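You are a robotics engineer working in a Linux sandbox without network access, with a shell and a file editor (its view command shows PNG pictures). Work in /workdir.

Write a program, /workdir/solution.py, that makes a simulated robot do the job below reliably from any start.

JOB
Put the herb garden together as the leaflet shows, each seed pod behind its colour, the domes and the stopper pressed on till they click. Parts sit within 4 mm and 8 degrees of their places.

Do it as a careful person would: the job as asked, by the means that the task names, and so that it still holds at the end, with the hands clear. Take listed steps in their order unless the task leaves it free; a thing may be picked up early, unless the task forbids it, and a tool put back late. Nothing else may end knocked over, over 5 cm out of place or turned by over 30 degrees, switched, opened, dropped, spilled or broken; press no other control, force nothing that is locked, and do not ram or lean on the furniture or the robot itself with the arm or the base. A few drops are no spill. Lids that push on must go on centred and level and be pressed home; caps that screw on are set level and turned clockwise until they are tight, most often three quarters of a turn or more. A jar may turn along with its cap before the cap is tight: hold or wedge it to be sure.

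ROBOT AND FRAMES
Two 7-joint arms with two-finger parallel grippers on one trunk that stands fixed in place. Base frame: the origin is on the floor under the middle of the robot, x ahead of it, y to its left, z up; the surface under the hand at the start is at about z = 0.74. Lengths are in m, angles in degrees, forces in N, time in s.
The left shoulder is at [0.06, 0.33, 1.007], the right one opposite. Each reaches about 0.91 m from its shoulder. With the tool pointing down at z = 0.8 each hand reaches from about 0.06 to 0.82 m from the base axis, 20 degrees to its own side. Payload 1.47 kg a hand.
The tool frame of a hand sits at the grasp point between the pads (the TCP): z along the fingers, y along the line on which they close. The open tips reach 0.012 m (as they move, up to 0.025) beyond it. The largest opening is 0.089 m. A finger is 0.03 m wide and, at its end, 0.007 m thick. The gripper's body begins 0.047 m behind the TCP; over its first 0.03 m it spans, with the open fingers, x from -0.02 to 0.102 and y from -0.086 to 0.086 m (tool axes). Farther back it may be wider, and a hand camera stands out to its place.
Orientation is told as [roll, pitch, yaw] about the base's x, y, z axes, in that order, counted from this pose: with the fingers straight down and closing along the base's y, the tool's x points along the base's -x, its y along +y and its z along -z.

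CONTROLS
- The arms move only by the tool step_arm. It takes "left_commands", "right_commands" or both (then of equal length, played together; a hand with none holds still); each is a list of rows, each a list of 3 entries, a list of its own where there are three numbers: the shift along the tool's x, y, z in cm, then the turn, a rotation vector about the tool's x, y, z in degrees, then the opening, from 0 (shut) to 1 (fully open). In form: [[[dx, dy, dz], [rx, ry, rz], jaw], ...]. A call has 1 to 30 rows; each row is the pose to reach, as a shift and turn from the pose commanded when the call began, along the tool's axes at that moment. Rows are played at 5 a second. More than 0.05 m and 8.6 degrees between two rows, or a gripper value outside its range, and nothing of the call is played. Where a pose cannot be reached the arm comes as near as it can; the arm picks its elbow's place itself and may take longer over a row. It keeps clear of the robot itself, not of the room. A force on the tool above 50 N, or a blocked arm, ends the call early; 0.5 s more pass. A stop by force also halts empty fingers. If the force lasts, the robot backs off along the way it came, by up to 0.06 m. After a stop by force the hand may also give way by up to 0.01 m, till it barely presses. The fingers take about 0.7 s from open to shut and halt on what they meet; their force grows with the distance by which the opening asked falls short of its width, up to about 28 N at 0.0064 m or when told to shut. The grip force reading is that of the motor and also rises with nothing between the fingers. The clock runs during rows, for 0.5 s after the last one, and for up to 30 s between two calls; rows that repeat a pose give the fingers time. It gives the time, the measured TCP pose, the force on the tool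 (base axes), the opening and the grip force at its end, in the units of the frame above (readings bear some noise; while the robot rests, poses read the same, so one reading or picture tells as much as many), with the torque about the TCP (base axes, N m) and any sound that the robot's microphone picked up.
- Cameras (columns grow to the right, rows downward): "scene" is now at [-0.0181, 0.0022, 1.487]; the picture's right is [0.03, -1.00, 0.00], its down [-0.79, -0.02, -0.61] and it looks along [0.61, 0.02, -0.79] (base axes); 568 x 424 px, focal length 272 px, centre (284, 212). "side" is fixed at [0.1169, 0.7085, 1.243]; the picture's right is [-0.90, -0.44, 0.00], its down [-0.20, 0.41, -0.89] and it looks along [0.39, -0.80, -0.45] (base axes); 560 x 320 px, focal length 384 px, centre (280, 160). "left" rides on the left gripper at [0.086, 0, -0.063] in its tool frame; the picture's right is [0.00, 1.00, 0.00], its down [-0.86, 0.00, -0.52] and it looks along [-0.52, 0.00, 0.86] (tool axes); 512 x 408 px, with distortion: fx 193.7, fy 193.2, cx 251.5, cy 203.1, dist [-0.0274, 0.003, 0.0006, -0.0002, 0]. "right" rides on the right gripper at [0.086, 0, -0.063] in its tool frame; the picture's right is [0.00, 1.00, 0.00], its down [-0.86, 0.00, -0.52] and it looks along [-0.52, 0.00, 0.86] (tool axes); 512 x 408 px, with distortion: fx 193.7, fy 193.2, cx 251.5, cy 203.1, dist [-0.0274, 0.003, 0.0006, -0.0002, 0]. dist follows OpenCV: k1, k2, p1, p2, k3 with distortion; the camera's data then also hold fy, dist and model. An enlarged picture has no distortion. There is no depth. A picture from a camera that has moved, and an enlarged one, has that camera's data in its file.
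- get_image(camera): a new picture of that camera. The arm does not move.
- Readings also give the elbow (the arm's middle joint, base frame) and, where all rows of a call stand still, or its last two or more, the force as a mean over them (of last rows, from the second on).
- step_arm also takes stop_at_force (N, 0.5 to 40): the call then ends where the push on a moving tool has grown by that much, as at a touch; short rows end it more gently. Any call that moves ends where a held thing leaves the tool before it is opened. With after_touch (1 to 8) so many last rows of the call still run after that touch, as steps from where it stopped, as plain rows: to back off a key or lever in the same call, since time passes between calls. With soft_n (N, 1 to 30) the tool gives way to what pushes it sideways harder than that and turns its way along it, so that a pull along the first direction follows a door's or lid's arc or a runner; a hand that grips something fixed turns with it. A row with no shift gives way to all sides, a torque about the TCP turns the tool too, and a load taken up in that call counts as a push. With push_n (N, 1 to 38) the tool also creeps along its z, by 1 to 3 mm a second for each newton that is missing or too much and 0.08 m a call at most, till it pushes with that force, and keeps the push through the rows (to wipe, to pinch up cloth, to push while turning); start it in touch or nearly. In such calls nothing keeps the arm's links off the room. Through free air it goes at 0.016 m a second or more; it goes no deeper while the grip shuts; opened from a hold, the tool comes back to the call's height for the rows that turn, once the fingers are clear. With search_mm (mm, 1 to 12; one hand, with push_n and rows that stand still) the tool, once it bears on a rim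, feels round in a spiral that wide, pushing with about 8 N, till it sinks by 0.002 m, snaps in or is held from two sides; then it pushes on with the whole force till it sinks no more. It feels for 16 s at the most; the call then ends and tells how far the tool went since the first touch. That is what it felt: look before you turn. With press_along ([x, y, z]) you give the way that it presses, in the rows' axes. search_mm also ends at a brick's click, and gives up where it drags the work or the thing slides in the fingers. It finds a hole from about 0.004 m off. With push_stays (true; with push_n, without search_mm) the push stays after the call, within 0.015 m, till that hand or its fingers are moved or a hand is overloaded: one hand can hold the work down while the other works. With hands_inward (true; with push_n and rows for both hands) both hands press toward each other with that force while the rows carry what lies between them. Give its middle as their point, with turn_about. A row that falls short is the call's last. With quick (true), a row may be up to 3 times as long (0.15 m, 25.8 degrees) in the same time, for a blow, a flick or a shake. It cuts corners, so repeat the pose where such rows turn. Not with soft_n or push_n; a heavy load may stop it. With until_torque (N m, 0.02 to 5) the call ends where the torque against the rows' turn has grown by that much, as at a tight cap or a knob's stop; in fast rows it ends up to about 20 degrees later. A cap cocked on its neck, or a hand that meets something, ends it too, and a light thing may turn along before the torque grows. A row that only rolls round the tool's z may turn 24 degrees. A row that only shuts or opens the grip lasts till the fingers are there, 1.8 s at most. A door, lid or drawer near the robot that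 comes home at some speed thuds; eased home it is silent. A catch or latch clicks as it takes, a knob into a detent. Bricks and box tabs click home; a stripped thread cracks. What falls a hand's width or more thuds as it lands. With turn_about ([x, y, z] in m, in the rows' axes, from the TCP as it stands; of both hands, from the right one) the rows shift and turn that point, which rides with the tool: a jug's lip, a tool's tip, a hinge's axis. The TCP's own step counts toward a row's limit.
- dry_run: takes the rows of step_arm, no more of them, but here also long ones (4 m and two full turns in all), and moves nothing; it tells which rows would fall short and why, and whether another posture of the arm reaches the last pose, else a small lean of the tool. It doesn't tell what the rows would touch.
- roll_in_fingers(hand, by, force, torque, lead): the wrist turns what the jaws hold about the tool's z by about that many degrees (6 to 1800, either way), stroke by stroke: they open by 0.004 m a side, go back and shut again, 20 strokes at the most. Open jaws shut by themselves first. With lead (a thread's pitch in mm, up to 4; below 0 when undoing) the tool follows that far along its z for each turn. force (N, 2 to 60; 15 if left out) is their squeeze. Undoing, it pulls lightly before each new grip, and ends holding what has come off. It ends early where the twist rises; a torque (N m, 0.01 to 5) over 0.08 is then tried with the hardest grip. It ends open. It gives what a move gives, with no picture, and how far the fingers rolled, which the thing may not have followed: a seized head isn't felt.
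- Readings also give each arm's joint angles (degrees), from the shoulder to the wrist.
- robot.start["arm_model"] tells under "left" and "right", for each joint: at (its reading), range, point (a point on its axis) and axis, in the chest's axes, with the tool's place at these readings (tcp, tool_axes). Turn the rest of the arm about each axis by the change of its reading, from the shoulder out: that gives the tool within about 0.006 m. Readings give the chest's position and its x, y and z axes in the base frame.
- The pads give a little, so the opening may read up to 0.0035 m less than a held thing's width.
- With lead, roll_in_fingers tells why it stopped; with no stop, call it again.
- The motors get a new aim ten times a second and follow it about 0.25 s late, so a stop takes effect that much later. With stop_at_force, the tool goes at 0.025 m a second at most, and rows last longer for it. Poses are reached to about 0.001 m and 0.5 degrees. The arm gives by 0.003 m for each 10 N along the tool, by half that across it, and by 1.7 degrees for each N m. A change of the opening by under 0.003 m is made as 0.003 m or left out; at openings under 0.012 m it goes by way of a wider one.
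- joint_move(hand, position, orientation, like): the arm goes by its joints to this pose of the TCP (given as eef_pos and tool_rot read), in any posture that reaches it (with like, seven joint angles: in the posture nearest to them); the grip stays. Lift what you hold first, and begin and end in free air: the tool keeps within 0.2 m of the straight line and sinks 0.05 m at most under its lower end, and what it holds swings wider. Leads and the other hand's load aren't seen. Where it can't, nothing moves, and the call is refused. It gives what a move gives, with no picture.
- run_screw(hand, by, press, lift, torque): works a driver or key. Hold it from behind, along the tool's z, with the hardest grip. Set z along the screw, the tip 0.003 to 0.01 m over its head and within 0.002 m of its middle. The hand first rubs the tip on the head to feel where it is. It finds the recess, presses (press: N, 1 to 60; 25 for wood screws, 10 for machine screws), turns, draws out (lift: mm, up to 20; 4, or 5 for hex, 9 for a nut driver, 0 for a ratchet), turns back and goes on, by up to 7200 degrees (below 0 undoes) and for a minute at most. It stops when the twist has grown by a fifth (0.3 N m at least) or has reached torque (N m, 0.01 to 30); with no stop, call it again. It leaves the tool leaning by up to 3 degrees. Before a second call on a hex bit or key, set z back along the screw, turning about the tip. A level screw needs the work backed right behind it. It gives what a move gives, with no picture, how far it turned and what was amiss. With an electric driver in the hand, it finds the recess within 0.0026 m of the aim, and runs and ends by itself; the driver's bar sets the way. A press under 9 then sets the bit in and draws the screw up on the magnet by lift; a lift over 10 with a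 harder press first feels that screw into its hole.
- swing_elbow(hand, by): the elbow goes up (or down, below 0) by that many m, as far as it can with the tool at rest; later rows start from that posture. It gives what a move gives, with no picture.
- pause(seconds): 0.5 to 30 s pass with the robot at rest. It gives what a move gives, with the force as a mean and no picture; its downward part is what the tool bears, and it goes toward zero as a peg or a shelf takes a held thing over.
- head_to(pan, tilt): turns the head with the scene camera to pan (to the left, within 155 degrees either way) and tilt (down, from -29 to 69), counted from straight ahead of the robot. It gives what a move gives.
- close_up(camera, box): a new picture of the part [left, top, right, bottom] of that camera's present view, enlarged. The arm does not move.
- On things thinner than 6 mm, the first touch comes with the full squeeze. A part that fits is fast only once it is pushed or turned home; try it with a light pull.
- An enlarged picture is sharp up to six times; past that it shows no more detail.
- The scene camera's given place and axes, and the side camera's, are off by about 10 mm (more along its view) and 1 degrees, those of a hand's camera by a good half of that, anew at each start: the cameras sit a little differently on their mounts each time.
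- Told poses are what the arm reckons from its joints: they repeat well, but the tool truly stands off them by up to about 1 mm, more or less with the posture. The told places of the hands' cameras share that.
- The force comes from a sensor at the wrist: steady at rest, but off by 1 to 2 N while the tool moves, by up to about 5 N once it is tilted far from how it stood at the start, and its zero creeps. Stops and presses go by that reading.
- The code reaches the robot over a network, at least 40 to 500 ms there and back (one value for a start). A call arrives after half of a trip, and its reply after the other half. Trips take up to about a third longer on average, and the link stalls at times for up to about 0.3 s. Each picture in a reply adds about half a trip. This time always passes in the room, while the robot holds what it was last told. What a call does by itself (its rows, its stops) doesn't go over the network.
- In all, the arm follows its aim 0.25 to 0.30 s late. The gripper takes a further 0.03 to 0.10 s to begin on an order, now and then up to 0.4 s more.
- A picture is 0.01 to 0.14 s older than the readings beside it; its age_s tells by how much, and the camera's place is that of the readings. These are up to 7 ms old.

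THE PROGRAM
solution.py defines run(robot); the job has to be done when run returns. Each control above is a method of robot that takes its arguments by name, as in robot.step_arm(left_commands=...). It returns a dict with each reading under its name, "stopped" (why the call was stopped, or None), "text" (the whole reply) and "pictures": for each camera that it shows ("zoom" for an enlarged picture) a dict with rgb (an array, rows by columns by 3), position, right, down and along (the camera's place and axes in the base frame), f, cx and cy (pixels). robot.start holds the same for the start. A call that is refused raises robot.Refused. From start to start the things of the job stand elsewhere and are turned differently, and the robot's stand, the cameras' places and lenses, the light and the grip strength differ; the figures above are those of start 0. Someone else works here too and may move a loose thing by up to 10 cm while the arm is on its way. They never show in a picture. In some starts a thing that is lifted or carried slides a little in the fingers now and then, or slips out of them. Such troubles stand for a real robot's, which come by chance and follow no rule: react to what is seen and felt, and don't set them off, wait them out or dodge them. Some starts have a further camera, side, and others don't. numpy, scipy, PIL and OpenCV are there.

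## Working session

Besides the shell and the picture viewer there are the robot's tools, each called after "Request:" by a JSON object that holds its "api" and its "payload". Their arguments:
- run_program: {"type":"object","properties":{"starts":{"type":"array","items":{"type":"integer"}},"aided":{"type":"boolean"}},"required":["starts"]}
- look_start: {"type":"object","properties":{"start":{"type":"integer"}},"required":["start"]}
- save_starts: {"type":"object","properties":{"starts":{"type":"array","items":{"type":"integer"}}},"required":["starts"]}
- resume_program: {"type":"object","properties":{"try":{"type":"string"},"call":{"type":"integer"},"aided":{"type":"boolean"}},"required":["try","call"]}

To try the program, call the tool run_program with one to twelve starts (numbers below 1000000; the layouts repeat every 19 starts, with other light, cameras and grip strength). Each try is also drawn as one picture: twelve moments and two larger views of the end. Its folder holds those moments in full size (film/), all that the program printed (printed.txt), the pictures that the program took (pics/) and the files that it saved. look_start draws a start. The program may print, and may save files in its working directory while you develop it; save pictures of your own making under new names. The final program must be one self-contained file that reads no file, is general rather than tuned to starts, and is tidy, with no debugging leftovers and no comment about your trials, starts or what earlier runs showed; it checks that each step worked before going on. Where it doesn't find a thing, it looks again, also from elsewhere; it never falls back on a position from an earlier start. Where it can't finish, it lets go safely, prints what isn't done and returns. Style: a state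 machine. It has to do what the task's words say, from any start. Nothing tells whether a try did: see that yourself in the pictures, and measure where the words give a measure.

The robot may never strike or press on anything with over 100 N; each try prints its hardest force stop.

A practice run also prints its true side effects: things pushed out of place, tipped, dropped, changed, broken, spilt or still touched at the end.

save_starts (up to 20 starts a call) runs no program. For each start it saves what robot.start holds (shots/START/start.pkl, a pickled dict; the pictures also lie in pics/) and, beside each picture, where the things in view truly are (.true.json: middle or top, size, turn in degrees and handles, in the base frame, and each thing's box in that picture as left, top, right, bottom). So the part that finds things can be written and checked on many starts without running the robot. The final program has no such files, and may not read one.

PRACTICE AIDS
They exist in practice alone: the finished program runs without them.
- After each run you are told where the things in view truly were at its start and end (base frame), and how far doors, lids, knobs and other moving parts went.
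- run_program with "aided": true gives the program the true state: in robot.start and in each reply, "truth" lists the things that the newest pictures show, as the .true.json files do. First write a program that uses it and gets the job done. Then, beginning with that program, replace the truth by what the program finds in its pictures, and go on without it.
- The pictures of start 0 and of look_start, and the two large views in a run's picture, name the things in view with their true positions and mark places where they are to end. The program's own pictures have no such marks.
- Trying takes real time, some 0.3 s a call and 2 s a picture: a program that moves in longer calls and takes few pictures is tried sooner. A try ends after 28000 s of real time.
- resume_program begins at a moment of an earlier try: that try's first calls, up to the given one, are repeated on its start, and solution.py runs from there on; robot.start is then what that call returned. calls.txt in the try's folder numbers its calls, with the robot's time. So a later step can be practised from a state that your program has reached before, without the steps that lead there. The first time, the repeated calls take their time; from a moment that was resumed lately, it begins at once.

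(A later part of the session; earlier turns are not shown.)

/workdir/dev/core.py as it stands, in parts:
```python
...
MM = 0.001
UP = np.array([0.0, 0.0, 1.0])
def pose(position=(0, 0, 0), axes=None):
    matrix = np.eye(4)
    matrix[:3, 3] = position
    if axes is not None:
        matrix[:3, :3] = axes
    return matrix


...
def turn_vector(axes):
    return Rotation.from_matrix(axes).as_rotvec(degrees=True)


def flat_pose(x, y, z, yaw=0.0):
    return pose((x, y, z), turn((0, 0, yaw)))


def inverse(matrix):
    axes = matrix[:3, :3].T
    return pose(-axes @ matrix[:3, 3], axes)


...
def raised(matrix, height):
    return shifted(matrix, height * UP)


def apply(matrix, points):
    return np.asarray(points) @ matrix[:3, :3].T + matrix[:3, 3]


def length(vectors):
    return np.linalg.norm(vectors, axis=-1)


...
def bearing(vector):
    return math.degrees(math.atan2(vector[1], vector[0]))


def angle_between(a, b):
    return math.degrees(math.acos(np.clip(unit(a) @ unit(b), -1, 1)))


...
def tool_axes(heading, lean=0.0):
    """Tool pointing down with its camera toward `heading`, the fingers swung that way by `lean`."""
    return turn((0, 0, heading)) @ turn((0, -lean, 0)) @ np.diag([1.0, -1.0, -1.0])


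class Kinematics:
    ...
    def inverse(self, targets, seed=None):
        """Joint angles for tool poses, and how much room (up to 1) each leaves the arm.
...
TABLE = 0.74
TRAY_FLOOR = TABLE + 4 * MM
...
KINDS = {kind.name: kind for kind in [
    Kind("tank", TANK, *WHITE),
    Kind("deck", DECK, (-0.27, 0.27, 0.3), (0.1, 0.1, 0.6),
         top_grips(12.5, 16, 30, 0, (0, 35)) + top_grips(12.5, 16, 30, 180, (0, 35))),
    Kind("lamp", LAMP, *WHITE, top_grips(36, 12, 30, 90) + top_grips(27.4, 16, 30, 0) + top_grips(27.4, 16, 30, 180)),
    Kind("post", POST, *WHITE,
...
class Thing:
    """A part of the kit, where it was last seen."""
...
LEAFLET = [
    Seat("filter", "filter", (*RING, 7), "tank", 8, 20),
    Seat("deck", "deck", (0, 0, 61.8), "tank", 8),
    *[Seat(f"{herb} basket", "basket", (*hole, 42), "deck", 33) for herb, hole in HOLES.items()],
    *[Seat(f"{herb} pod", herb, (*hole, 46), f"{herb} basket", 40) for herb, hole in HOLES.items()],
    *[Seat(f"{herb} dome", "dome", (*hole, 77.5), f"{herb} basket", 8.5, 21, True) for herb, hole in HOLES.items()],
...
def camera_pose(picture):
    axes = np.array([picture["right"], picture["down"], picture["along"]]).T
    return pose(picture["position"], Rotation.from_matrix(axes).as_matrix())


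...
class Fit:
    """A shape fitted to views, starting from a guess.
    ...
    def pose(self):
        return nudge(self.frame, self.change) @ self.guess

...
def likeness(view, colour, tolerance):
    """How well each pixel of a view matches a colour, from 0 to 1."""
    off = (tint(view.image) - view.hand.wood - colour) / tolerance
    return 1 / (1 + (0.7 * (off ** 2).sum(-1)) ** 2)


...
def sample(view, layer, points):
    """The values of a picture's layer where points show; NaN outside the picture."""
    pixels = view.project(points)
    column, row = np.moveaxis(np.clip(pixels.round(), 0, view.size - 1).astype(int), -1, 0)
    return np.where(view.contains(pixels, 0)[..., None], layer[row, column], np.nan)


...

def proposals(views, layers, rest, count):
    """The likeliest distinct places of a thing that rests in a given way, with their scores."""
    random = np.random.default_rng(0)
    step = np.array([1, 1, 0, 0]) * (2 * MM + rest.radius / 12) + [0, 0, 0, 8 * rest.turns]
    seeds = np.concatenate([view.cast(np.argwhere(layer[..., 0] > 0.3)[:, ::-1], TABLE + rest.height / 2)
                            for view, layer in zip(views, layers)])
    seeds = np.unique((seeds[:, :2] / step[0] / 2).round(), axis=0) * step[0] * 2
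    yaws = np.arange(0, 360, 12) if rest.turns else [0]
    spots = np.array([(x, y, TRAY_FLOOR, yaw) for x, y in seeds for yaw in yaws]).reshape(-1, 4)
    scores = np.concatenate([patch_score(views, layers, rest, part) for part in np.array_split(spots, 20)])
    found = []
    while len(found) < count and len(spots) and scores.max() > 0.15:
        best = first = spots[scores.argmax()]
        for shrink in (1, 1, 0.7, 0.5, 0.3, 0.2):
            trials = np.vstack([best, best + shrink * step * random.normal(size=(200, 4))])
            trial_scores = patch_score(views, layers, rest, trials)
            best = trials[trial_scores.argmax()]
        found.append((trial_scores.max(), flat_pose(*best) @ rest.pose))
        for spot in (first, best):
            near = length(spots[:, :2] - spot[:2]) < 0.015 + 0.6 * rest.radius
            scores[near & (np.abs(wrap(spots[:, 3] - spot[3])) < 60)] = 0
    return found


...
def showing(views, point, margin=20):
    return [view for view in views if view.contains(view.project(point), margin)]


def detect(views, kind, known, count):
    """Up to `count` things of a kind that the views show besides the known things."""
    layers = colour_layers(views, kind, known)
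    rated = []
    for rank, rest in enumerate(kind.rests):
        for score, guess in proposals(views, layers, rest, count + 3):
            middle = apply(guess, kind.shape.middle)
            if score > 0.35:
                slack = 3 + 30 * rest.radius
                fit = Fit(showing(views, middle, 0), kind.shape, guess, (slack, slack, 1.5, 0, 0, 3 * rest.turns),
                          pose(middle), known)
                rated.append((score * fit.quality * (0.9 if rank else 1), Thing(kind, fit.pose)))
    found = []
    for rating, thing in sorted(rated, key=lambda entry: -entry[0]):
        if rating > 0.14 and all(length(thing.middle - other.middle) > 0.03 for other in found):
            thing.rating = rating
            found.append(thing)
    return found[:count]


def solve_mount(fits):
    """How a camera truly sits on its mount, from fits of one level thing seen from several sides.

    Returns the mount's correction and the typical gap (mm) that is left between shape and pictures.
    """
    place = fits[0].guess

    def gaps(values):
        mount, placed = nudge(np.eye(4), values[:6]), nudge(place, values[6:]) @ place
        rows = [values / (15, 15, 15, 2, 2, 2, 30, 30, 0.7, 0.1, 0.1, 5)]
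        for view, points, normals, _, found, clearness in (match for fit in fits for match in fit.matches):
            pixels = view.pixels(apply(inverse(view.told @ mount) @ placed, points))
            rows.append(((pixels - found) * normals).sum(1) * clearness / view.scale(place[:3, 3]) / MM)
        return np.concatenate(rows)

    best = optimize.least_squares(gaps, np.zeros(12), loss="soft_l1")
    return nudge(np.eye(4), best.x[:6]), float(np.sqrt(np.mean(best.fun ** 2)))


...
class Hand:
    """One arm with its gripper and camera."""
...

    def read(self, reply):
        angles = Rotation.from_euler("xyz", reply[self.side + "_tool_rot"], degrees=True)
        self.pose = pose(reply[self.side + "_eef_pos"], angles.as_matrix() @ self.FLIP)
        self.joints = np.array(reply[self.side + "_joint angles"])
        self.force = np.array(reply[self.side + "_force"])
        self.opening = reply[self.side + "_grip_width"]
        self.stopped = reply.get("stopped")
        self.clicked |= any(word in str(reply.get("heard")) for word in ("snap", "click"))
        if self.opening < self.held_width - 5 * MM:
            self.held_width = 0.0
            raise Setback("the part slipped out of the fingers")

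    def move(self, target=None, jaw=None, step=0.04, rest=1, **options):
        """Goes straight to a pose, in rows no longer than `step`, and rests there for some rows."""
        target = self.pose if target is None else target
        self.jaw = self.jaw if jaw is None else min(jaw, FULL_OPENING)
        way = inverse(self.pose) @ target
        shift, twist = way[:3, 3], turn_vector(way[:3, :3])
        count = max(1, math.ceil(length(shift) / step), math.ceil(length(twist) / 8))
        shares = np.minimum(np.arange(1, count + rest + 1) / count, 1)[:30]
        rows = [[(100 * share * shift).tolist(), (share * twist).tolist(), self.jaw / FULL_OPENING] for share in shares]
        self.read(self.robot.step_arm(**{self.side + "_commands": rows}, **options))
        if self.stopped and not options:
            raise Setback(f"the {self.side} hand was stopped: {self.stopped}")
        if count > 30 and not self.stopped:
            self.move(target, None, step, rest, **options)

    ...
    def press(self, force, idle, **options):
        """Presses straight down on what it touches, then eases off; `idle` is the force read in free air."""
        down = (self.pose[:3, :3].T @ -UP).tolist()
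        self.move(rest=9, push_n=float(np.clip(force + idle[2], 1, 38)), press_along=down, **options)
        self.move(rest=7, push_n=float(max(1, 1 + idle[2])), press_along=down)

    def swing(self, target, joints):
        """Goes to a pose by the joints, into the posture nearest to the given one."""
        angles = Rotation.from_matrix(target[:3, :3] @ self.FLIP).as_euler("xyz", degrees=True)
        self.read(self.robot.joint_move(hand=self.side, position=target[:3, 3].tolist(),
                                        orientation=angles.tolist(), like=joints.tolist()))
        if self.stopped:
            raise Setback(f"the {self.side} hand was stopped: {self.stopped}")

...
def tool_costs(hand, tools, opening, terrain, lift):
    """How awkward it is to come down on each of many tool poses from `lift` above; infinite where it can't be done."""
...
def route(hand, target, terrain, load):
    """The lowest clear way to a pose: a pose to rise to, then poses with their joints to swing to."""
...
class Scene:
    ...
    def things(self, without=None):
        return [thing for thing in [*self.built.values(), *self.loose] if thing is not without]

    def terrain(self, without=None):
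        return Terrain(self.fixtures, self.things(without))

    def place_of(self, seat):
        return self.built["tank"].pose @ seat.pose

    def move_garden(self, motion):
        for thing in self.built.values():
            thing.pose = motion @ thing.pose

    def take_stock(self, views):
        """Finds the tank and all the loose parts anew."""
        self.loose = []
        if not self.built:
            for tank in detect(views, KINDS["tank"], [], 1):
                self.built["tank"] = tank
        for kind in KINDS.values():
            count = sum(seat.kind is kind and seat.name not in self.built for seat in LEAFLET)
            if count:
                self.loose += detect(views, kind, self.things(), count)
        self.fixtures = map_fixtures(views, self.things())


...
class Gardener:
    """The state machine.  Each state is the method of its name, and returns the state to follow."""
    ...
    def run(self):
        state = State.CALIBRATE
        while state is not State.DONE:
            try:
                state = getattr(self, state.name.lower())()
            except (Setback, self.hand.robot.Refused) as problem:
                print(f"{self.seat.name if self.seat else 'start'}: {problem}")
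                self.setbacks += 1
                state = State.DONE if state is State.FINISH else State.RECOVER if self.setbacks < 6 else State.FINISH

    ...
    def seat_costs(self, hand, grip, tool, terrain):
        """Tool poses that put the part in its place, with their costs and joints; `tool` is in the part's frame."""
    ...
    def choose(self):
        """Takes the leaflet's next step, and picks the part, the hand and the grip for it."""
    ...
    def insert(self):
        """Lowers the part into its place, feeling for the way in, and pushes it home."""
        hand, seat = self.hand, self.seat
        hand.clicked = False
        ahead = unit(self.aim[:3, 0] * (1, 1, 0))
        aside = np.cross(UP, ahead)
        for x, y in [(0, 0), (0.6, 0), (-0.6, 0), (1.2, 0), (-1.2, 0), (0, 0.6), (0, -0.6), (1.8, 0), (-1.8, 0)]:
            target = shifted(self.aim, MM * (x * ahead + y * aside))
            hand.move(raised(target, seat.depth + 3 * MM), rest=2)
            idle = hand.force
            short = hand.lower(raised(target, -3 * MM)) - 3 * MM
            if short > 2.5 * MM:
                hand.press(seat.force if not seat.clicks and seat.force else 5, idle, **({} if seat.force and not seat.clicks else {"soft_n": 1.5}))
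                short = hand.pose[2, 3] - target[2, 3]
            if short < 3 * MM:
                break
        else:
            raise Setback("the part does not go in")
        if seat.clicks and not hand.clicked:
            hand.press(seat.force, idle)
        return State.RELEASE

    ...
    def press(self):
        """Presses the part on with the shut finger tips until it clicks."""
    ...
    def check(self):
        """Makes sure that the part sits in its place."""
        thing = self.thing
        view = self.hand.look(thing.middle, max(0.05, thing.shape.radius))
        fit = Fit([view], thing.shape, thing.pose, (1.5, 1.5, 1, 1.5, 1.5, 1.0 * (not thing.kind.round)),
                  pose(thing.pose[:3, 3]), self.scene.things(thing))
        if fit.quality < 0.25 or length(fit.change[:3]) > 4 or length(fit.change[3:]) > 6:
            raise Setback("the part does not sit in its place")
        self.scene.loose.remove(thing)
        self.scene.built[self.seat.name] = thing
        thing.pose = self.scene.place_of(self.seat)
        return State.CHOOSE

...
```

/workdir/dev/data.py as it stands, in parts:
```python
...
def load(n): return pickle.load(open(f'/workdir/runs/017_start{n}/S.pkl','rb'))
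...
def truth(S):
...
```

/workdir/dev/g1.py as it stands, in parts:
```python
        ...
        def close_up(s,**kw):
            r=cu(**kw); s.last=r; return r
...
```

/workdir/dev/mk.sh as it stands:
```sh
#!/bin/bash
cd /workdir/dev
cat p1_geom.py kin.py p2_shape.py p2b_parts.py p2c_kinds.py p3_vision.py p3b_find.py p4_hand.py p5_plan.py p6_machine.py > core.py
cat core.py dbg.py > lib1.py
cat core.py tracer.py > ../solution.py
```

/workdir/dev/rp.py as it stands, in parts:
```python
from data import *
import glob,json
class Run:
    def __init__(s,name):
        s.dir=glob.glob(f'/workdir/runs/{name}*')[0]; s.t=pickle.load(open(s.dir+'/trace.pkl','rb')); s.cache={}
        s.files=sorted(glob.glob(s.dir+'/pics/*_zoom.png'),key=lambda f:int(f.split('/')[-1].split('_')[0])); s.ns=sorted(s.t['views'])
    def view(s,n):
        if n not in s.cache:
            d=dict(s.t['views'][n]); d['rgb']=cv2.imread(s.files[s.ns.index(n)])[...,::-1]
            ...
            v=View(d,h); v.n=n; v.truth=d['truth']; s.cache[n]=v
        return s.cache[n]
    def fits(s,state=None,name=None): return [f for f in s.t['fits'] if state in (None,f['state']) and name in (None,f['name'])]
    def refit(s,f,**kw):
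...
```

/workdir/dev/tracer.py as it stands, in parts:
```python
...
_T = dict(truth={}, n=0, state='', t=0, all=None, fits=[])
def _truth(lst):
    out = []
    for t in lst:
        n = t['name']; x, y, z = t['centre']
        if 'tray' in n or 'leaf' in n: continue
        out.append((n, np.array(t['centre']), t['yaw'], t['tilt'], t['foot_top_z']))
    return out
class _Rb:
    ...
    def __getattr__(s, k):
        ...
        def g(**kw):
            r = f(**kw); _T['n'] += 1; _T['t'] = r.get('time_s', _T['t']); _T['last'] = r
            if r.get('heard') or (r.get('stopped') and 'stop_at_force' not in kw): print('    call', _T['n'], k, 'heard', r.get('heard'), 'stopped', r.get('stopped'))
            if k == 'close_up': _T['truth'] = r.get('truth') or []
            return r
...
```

```bash
cd /workdir/dev; cat > e1.py <<'E'
def run(robot):
    np.set_printoptions(precision=2,suppress=True)
    h=Hand(robot,'right')
    for hd in (0,150):
        T=pose((0.5,-0.3,0.95),tool_axes(hd)); h.swing(T,h.arm.inverse([T])[0][0]); C=T.copy()
        def say(tag,cam=False):
            s=f'{tag:8s} {((inverse(C)@h.pose)[:3,3]*1000)}'
            if cam: s+=f' cam {(inverse(C)@camera_pose(robot.close_up(camera="right",box=[200,150,300,230])["pictures"]["zoom"])@inverse(h.lens))[:3,3]*1000}'
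            print(s)
        def rel(d,n=1,rest=2):
            nonlocal C
            rows=[[list(np.array(d)/10*min(1,k/n)),[0,0,0],1] for k in range(1,n+rest+1)]
            h.read(robot.step_arm(right_commands=rows)); C=C@pose(np.array(d)*MM)
        say('swing'); rel((0,0,0)); say('rest',1); h.read(robot.pause(seconds=1)); say('pause',1)
        rel((0,0,40),2); say('down',1); h.read(robot.pause(seconds=1)); say('pause')
        for d in ((0.5,0,0),(0.5,0,0),(-1,0,0),(0,0.5,0),(0,-0.5,0),(0,0,10),(0,0,-10)): rel(d); say(str(d),d[2]!=0)
E
cat core.py e1.py > ../solution.py
```

```text
(no output)
```

Request:
{"api": "run_program", "payload": {"starts": [0], "aided": true}}

```text
start 0: the program ran to its end; ended at 39 s after 34 calls; force stops 0; side effects: none; picture: runs/020_start0/film.png
truly, at the start (base frame, m): herb garden tank middle [0.582, -0.07, 0.775], turned -90.0 degrees; filter cartridge middle [0.623, 0.33, 0.77], turned -87.0 degrees; grow deck middle [0.519, 0.191, 0.76], turned 3.0 degrees; net basket middle [0.396, 0.317, 0.766], turned -87.0 degrees; basil seed pod middle [0.388, -0.4, 0.772], turned -91.0 degrees; net basket middle [0.472, 0.321, 0.766], turned -87.0 degrees; chive seed pod middle [0.389, -0.275, 0.772], turned -91.0 degrees; net basket middle [0.548, 0.326, 0.766], turned -87.0 degrees; thyme seed pod middle [0.388, -0.337, 0.772], turned -91.0 degrees; lamp post middle [0.509, -0.484, 0.752], turned -91.0 degrees; grow lamp middle [0.54, -0.393, 0.761], turned 179.0 degrees; sprouting dome middle [0.633, -0.275, 0.761], turned -91.0 degrees; sprouting dome middle [0.556, -0.274, 0.761], turned -91.0 degrees; sprouting dome middle [0.466, -0.273, 0.761], turned -91.0 degrees; filler stopper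 middle [0.457, -0.429, 0.755], turned -91.0 degrees; brown parts tray middle [0.51, -0.372, 0.747], turned -91.0 degrees
truly, at the end (base frame, m): herb garden tank middle [0.582, -0.07, 0.775], turned -90.0 degrees; filter cartridge middle [0.623, 0.33, 0.77], turned -87.0 degrees; grow deck middle [0.519, 0.191, 0.76], turned 3.0 degrees; net basket middle [0.396, 0.317, 0.766], turned -87.0 degrees; basil seed pod middle [0.388, -0.4, 0.772], turned -91.0 degrees; net basket middle [0.472, 0.321, 0.766], turned -87.0 degrees; chive seed pod middle [0.389, -0.275, 0.772], turned -91.0 degrees; net basket middle [0.548, 0.326, 0.766], turned -87.0 degrees; thyme seed pod middle [0.388, -0.337, 0.772], turned -91.0 degrees; lamp post middle [0.509, -0.484, 0.752], turned -91.0 degrees; grow lamp middle [0.54, -0.393, 0.761], turned 179.0 degrees; sprouting dome middle [0.633, -0.275, 0.761], turned -91.0 degrees; sprouting dome middle [0.556, -0.274, 0.761], turned -91.0 degrees; sprouting dome middle [0.466, -0.273, 0.761], turned -91.0 degrees; filler stopper middle [0.457, -0.429, 0.755], turned -91.0 degrees; brown parts tray middle [0.51, -0.372, 0.747], turned -91.0 degrees
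swing    [ 0.5  0.3 -0.3]
rest     [ 0.4  0.2 -0.4] cam [-0.73  1.28 -0.48]
pause    [ 0.4  0.3 -0.4] cam [-0.74  1.29 -0.48]
down     [-0.4  0.1  0.2] cam [-1.14  1.19  0.21]
pause    [-0.3  0.1 -0. ]
(0.5, 0, 0) [0.3 0.3 0.1]
(0.5, 0, 0) [-0.2  0.3  0.1]
(-1, 0, 0) [-0.3  0.1 -0. ]
(0, 0.5, 0) [-0.2 -0.4 -0. ]
(0, -0.5, 0) [-0.2  0.1 -0. ]
(0, 0, 10) [ 0.1  0.2 -0. ] cam [-1.05  1.   -0.2 ]
(0, 0, -10) [-0.4  0.2 -0.3] cam [-1.13  1.08 -0.57]
swing    [-0.16 -0.48  0.3 ]
rest     [-0.08 -0.53  0.4 ] cam [-0.54 -0.7   0.22]
pause    [-0.08 -0.53  0.4 ] cam [-0.55 -0.7   0.22]
down     [ 0.15 -0.55  0.1 ] cam [-0.39 -0.7   0.14]
pause    [ 0.06 -0.5  -0.1 ]
(0.5, 0, 0) [-0.44 -0.5  -0.1 ]
(0.5, 0, 0) [-0.29  0.63 -0.  ]
(-1, 0, 0) [-0.06 -0.31 -0.  ]
(0, 0.5, 0) [-0.16  0.63 -0.2 ]
(0, -0.5, 0) [ 0.2  -0.46 -0.1 ]
(0, 0, 10) [-0.42 -0.33 -0.  ] cam [-0.79 -0.33 -0.38]
(0, 0, -10) [-0.06 -0.31 -0.  ] cam [-0.64 -0.41 -0.3 ]
```

```bash
cd /workdir/dev
python - <<'E'
def sub(f,*pairs):
    s=open(f).read()
    for a,b in zip(pairs[::2],pairs[1::2]):
        assert a in s,(f,a); s=s.replace(a,b)
    open(f,'w').write(s)
open('ed.py','w').write('''def sub(f,*pairs):
    s=open(f).read()
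    for a,b in zip(pairs[::2],pairs[1::2]):
        assert a in s,(f,a); s=s.replace(a,b)
    open(f,'w').write(s)
''')
sub('p4_hand.py',
'''    def read(self, reply):
''','''    def read(self, reply, asked=None):
        """Takes in a reply.  Moves count from `goal`: the pose asked for if it was reached, else the one read."""
''',
'''        self.stopped = reply.get("stopped")
''','''        self.stopped = reply.get("stopped")
        reached = asked is not None and not self.stopped and length(asked[:3, 3] - self.pose[:3, 3]) < 2.5 * MM
        self.goal = asked if reached and length(turn_vector(asked[:3, :3].T @ self.pose[:3, :3])) < 1 else self.pose
''',
'''        target = self.pose if target is None else target''','''        target = self.goal if target is None else target''',
'''way = inverse(self.pose) @ target''','''way = inverse(self.goal) @ target''',
'''_commands": rows}, **options))''','''_commands": rows}, **options), None if options else target)''',
'''like=joints.tolist()))''','''like=joints.tolist()), target)''')
sub('p3b_find.py',
'''    spots = np.array([(x, y, TRAY_FLOOR, yaw)''','''    spots = np.array([(x, y, floor, yaw)''',
'def proposals(views, layers, rest, count):','def proposals(views, layers, rest, floor, count):',
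'''    rated = []
    for rank, rest in enumerate(kind.rests):
        for score, guess in proposals(views, layers, rest, count + 3):''','''    rated = []
    floor, unsure = (TABLE, 0) if kind.name == "tank" else (TRAY_FLOOR, 1.5)
    for rank, rest in enumerate(kind.rests):
        for score, guess in proposals(views, layers, rest, floor, count + 3):''',
'(slack, slack, 1.5, 0, 0,','(slack, slack, unsure, 0, 0,',
'(0.9 if rank else 1)','(0.8 if rank else 1)',
'''def solve_mount(''','''def still_there(views, thing, others):
    """Whether the views that show a thing's place show the thing."""
    seeing, kind = showing(views, thing.middle), thing.kind
    if not seeing:
        return True
    skin = apply(thing.pose @ inverse(kind.rests[0].pose), kind.rests[0].inside)
    colour = [sample(view, likeness(view, kind.colour, kind.tolerance)[..., None], skin) for view in seeing]
    fit = Fit(seeing, thing.shape, thing.pose, (1.5, 1.5, 1, 0, 0, 0.7), pose(thing.middle), others)
    return np.nanmean(colour) > 0.35 and fit.quality > 0.25


def solve_mount(''')
sub('p6_machine.py',
'''    def move_garden(self, motion):
        for thing in self.built.values():
            thing.pose = motion @ thing.pose
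''','''    def move_garden(self, motion):
        """Moves all that is built along the table, as far as a motion does."""
        tank = self.built["tank"].pose
        moved = motion @ tank
        motion = flat_pose(*moved[:2, 3], TABLE, bearing(moved[:3, 0])) @ inverse(tank)
        for thing in self.built.values():
            thing.pose = motion @ thing.pose
''',
'''        self.loose = []
        if not self.built:''','''        self.loose = [thing for thing in self.loose if still_there(views, thing, self.things(thing))]
        if not self.built:''',
'''            if count:
''','''            count -= sum(thing.kind is kind for thing in self.loose)
            if count:
''',
'''            if short > 2.5 * MM:
                hand.press(seat.force if not seat.clicks and seat.force else 5, idle, **({} if seat.force and not seat.clicks else {"soft_n": 1.5}))
                short = hand.pose[2, 3] - target[2, 3]
            if short < 3 * MM:''','''            if seat.force and not seat.clicks:
                hand.press(seat.force, idle)
            elif short > 3.5 * MM or seat.name == "deck":
                hand.press(5, idle, soft_n=1.5)
            if hand.pose[2, 3] - target[2, 3] < 3.5 * MM:''',
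'''        if fit.quality < 0.25 or length(fit.change[:3]) > 4 or length(fit.change[3:]) > 6:
            raise''','''        tilt = angle_between(fit.pose[:3, 2], UP)
        if fit.quality < 0.25 or length(fit.change[:3]) > 4 or tilt > (0.7 if self.seat.name == "deck" else 5):
            raise''',
"self.setbacks < 6","self.setbacks < 4")
s=open('tracer.py').read()
s=s.replace("def _truth(lst):","""_print = print; _log = open('log.txt', 'w')
def print(*a):
    _print(*a, file=_log, flush=True)
    if not str(a[0]).startswith(('  ', '[')): _print(f'[{_T["n"]}]', *a)
def _truth(lst):""")
s=s.replace("if r.get('heard') or (r.get('stopped') and 'stop_at_force' not in kw): print('    call', _T['n'], k, 'heard', r.get('heard'), 'stopped', r.get('stopped'))",
"if r.get('heard') or (r.get('stopped') and 'stop_at_force' not in kw): print('    call' if r.get('heard') == 'snap' else 'call', _T['n'], k, 'heard', r.get('heard'), 'stopped', r.get('stopped'))")
open('tracer.py','w').write(s)
E
./mk.sh; cat > t_plan.py <<'E'
# offline: plan every step on true layouts
from t_terr import *
class Rb:
    start=pickle.load(open('/workdir/shots/0/start.pkl','rb'))
def go(n):
    g=Gardener(Rb); sc=g.scene; sc.fixtures=np.load(f'/tmp/fix{n}.npy'); th=[Thing(KINDS[k],T) for k,T in truth(load(n))]
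    sc.built={'tank':[t for t in th if t.kind.name=='tank'][0]}; sc.loose=[t for t in th if t.kind.name!='tank']
    def use(h): g.hand=h
    g.use=use; out=[]
    def hl(T): return '%d/%d'%(bearing(np.cross(T[:3,1],UP)),round(math.degrees(math.asin(T[2,0]))))
    for s in LEAFLET:
        t=time.time()
        try:
            g.choose(); h=g.hand; ter=sc.terrain(g.thing); P=g.thing.pose@g.grip.tool
            c0,j0=tool_costs(h,P[None],g.grip.opening,ter,0.07); tools,c,j=g.seat_costs(h,g.grip,g.grip.tool,ter); k=(c+abs(j[:,6]-j0[0,6])/1200).argmin()
            h.pose=raised(P,0.03); h.joints=h.arm.inverse([h.pose])[0][0]; h.opening=g.grip.width
            st,stops=route(h,raised(tools[k],s.depth+0.035),ter,apply(inverse(g.grip.tool),g.thing.shape.corners[::3])); h.joints=j[k]
            out.append(f'{s.name[:2]}{s.name[-3:]}:{h.side[0]}{hl(tools[k]).split("/")[1]}' + (f'({c0[0]:.1f},{c[k]:.1f})' if max(c0[0],c[k])>0.45 else '')+('V' if len(stops)>1 else '')+(f'^{st[2,3]:.2f}' if st[2,3]>1.0 else ''))
        except Setback as e: out.append(f'{s.name}: {e}!!')
        g.thing.pose=sc.place_of(s); sc.loose.remove(g.thing); sc.built[s.name]=g.thing
    print(n,*out,f'{time.time()-t:.1f}s')
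for n in map(int,sys.argv[1:]): go(n)
E
python t_terr.py; python t_plan.py 1 5 6 8 11 12 > /tmp/o1 & python t_plan.py 13 14 15 16 17 18 > /tmp/o2; wait; cat /tmp/o1 /tmp/o2
```

```text
1 fiter:l0 deeck:l0 baket:l0 chket:l0 thket:l0 bapod:l0 chpod:l0 thpod:l0 baome:l20 chome:l20 thome:l20 stper:l10 poost:l-45(0.6,0.0) laamp:r-20 0.8s
5 fiter:l0 deeck:l0 baket:l0 chket:l0 thket:l0V bapod:r0 chpod:r0 thpod:r0 baome:r20 chome:r20 thome:r20 stper:r0 poost:r-45(0.6,0.1) laamp:r10 0.8s
6 fiter:l0 deeck:l0 baket:l0 chket:l10 thket:l20 bapod:r0 chpod:r10 thpod:r-10 baome:r20 chome:r20 thome:r20 stper:r-10 poost:r-45(1.7,0.2) laamp:r0 0.6s
8 fiter:l0 deeck:l-10 baket:l0 chket:l0 thket:l0 bapod:r10 chpod:r-10 thpod:r0 baome:r20V chome:r20 thome:r20 stper:r0 poost:r-55(0.9,0.3) laamp:r0 0.6s
11 fiter:l0 deeck:l-30(0.6,0.2) baket:l0 chket:l0 thket:l0 bapod:r0 chpod:r0 thpod:r0 baome:r20 chome:r20 thome:r20 stper:r0 poost:r-45(0.6,0.1) laamp:r0V 0.7s
12 fiter:l0V deeck:l0 baket:l-10 chket:l0 thket:l0V bapod:l10 chpod:l0 thpod:l0 baome:l20 chome:l20 thome:l20 stper:r10 poost:r-55(0.5,0.3) laamp:r0 0.7s
13 fiter:l0 deeck:l0 baket:l0 chket:l0 thket:l0 bapod:r0 chpod:r10 thpod:r0 baome:r20(0.5,0.2)^1.05 chome:r20 thome:r20 stper:r0 poost:r-55(1.7,0.0)V laamp:r0 0.7s
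14 fiter:l10 deeck:l-10 baket:l-20 chket:l0 thket:l0 bapod:l20 chpod:l10 thpod:r0 baome:r30 chome:r20 thome:r20 stper:r0 poost:r-45(0.1,1.0) laamp:r20 0.8s
15 fiter:l0V deeck:l0 baket:l0 chket:l10 thket:l-20 bapod:r0 chpod:r0 thpod:r-10 baome:r20 chome:r20 thome:r20 stper:r20 poost:r-45 laamp:r10 0.8s
16 fiter:l0 deeck:l0 baket:l0 chket:l0 thket:l0 bapod:l10 chpod:l0 thpod:l0 baome:r20V chome:r20 thome:r20 stper:r0 poost:r-55(0.5,0.2) laamp:r0 0.7s
17 fiter:l0 deeck:l0 baket:l0 chket:l0 thket:l0 bapod:l-10 chpod:l0 thpod:l0 baome:r20 chome:r20 thome:r20 stper:r20 poost:r-45(0.7,0.1) laamp:r-20 0.7s
18 fiter:l0V deeck:l0 baket:l0 chket:l0 thket:l0 bapod:l10 chpod:l0 thpod:l0 baome:l20 chome:l20 thome:l20 stper:r10 poost:r-45(0.7,0.1) laamp:r10 0.7sTraceback (most recent call last):
  File "/workdir/dev/t_terr.py", line 17, in <module>
    V,things=calibrated(n); t=time.time(); F=map_fixtures(V,things); t1=time.time(); T=Terrain(F,things)
             ~~~~~~~~~~^^^
  File "/workdir/dev/t_terr.py", line 8, in calibrated
    M,x,rms=solve_mount(fits,None)
            ~~~~~~~~~~~^^^^^^^^^^^
TypeError: solve_mount() takes 1 positional argument but 2 were given
```

```bash
cd /workdir/dev; ls; wc -l p*.py kin.py tracer.py
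```

```text
arm0.py
base0.py
c1.py
core.py
data.py
dbg.py
dbg1.py
e1.py
ed.py
g1.py
kin.py
lib0.py
lib1.py
m1.py
m2.py
m3.py
m4.py
m5.py
m6.py
m7.py
m8.py
meas.py
mk.sh
mont.py
p1_geom.py
p2_shape.py
p2b_parts.py
p2c_kinds.py
p3_vision.py
p3b_find.py
p4_hand.py
p5_plan.py
p6_machine.py
r1.py
r2.py
r3.py
r4.py
r5.py
r6.py
r7.py
rp.py
t.py
t1.py
t_cal.py
t_find.py
t_mask.py
t_plan.py
t_reach.py
t_terr.py
tracer.py
truth0.pkl
vw0.py
x1.py
x2.py
   84 p1_geom.py
  102 p2_shape.py
   62 p2b_parts.py
  124 p2c_kinds.py
  183 p3_vision.py
  148 p3b_find.py
   87 p4_hand.py
  111 p5_plan.py
  327 p6_machine.py
   62 kin.py
   83 tracer.py
 1373 total
```

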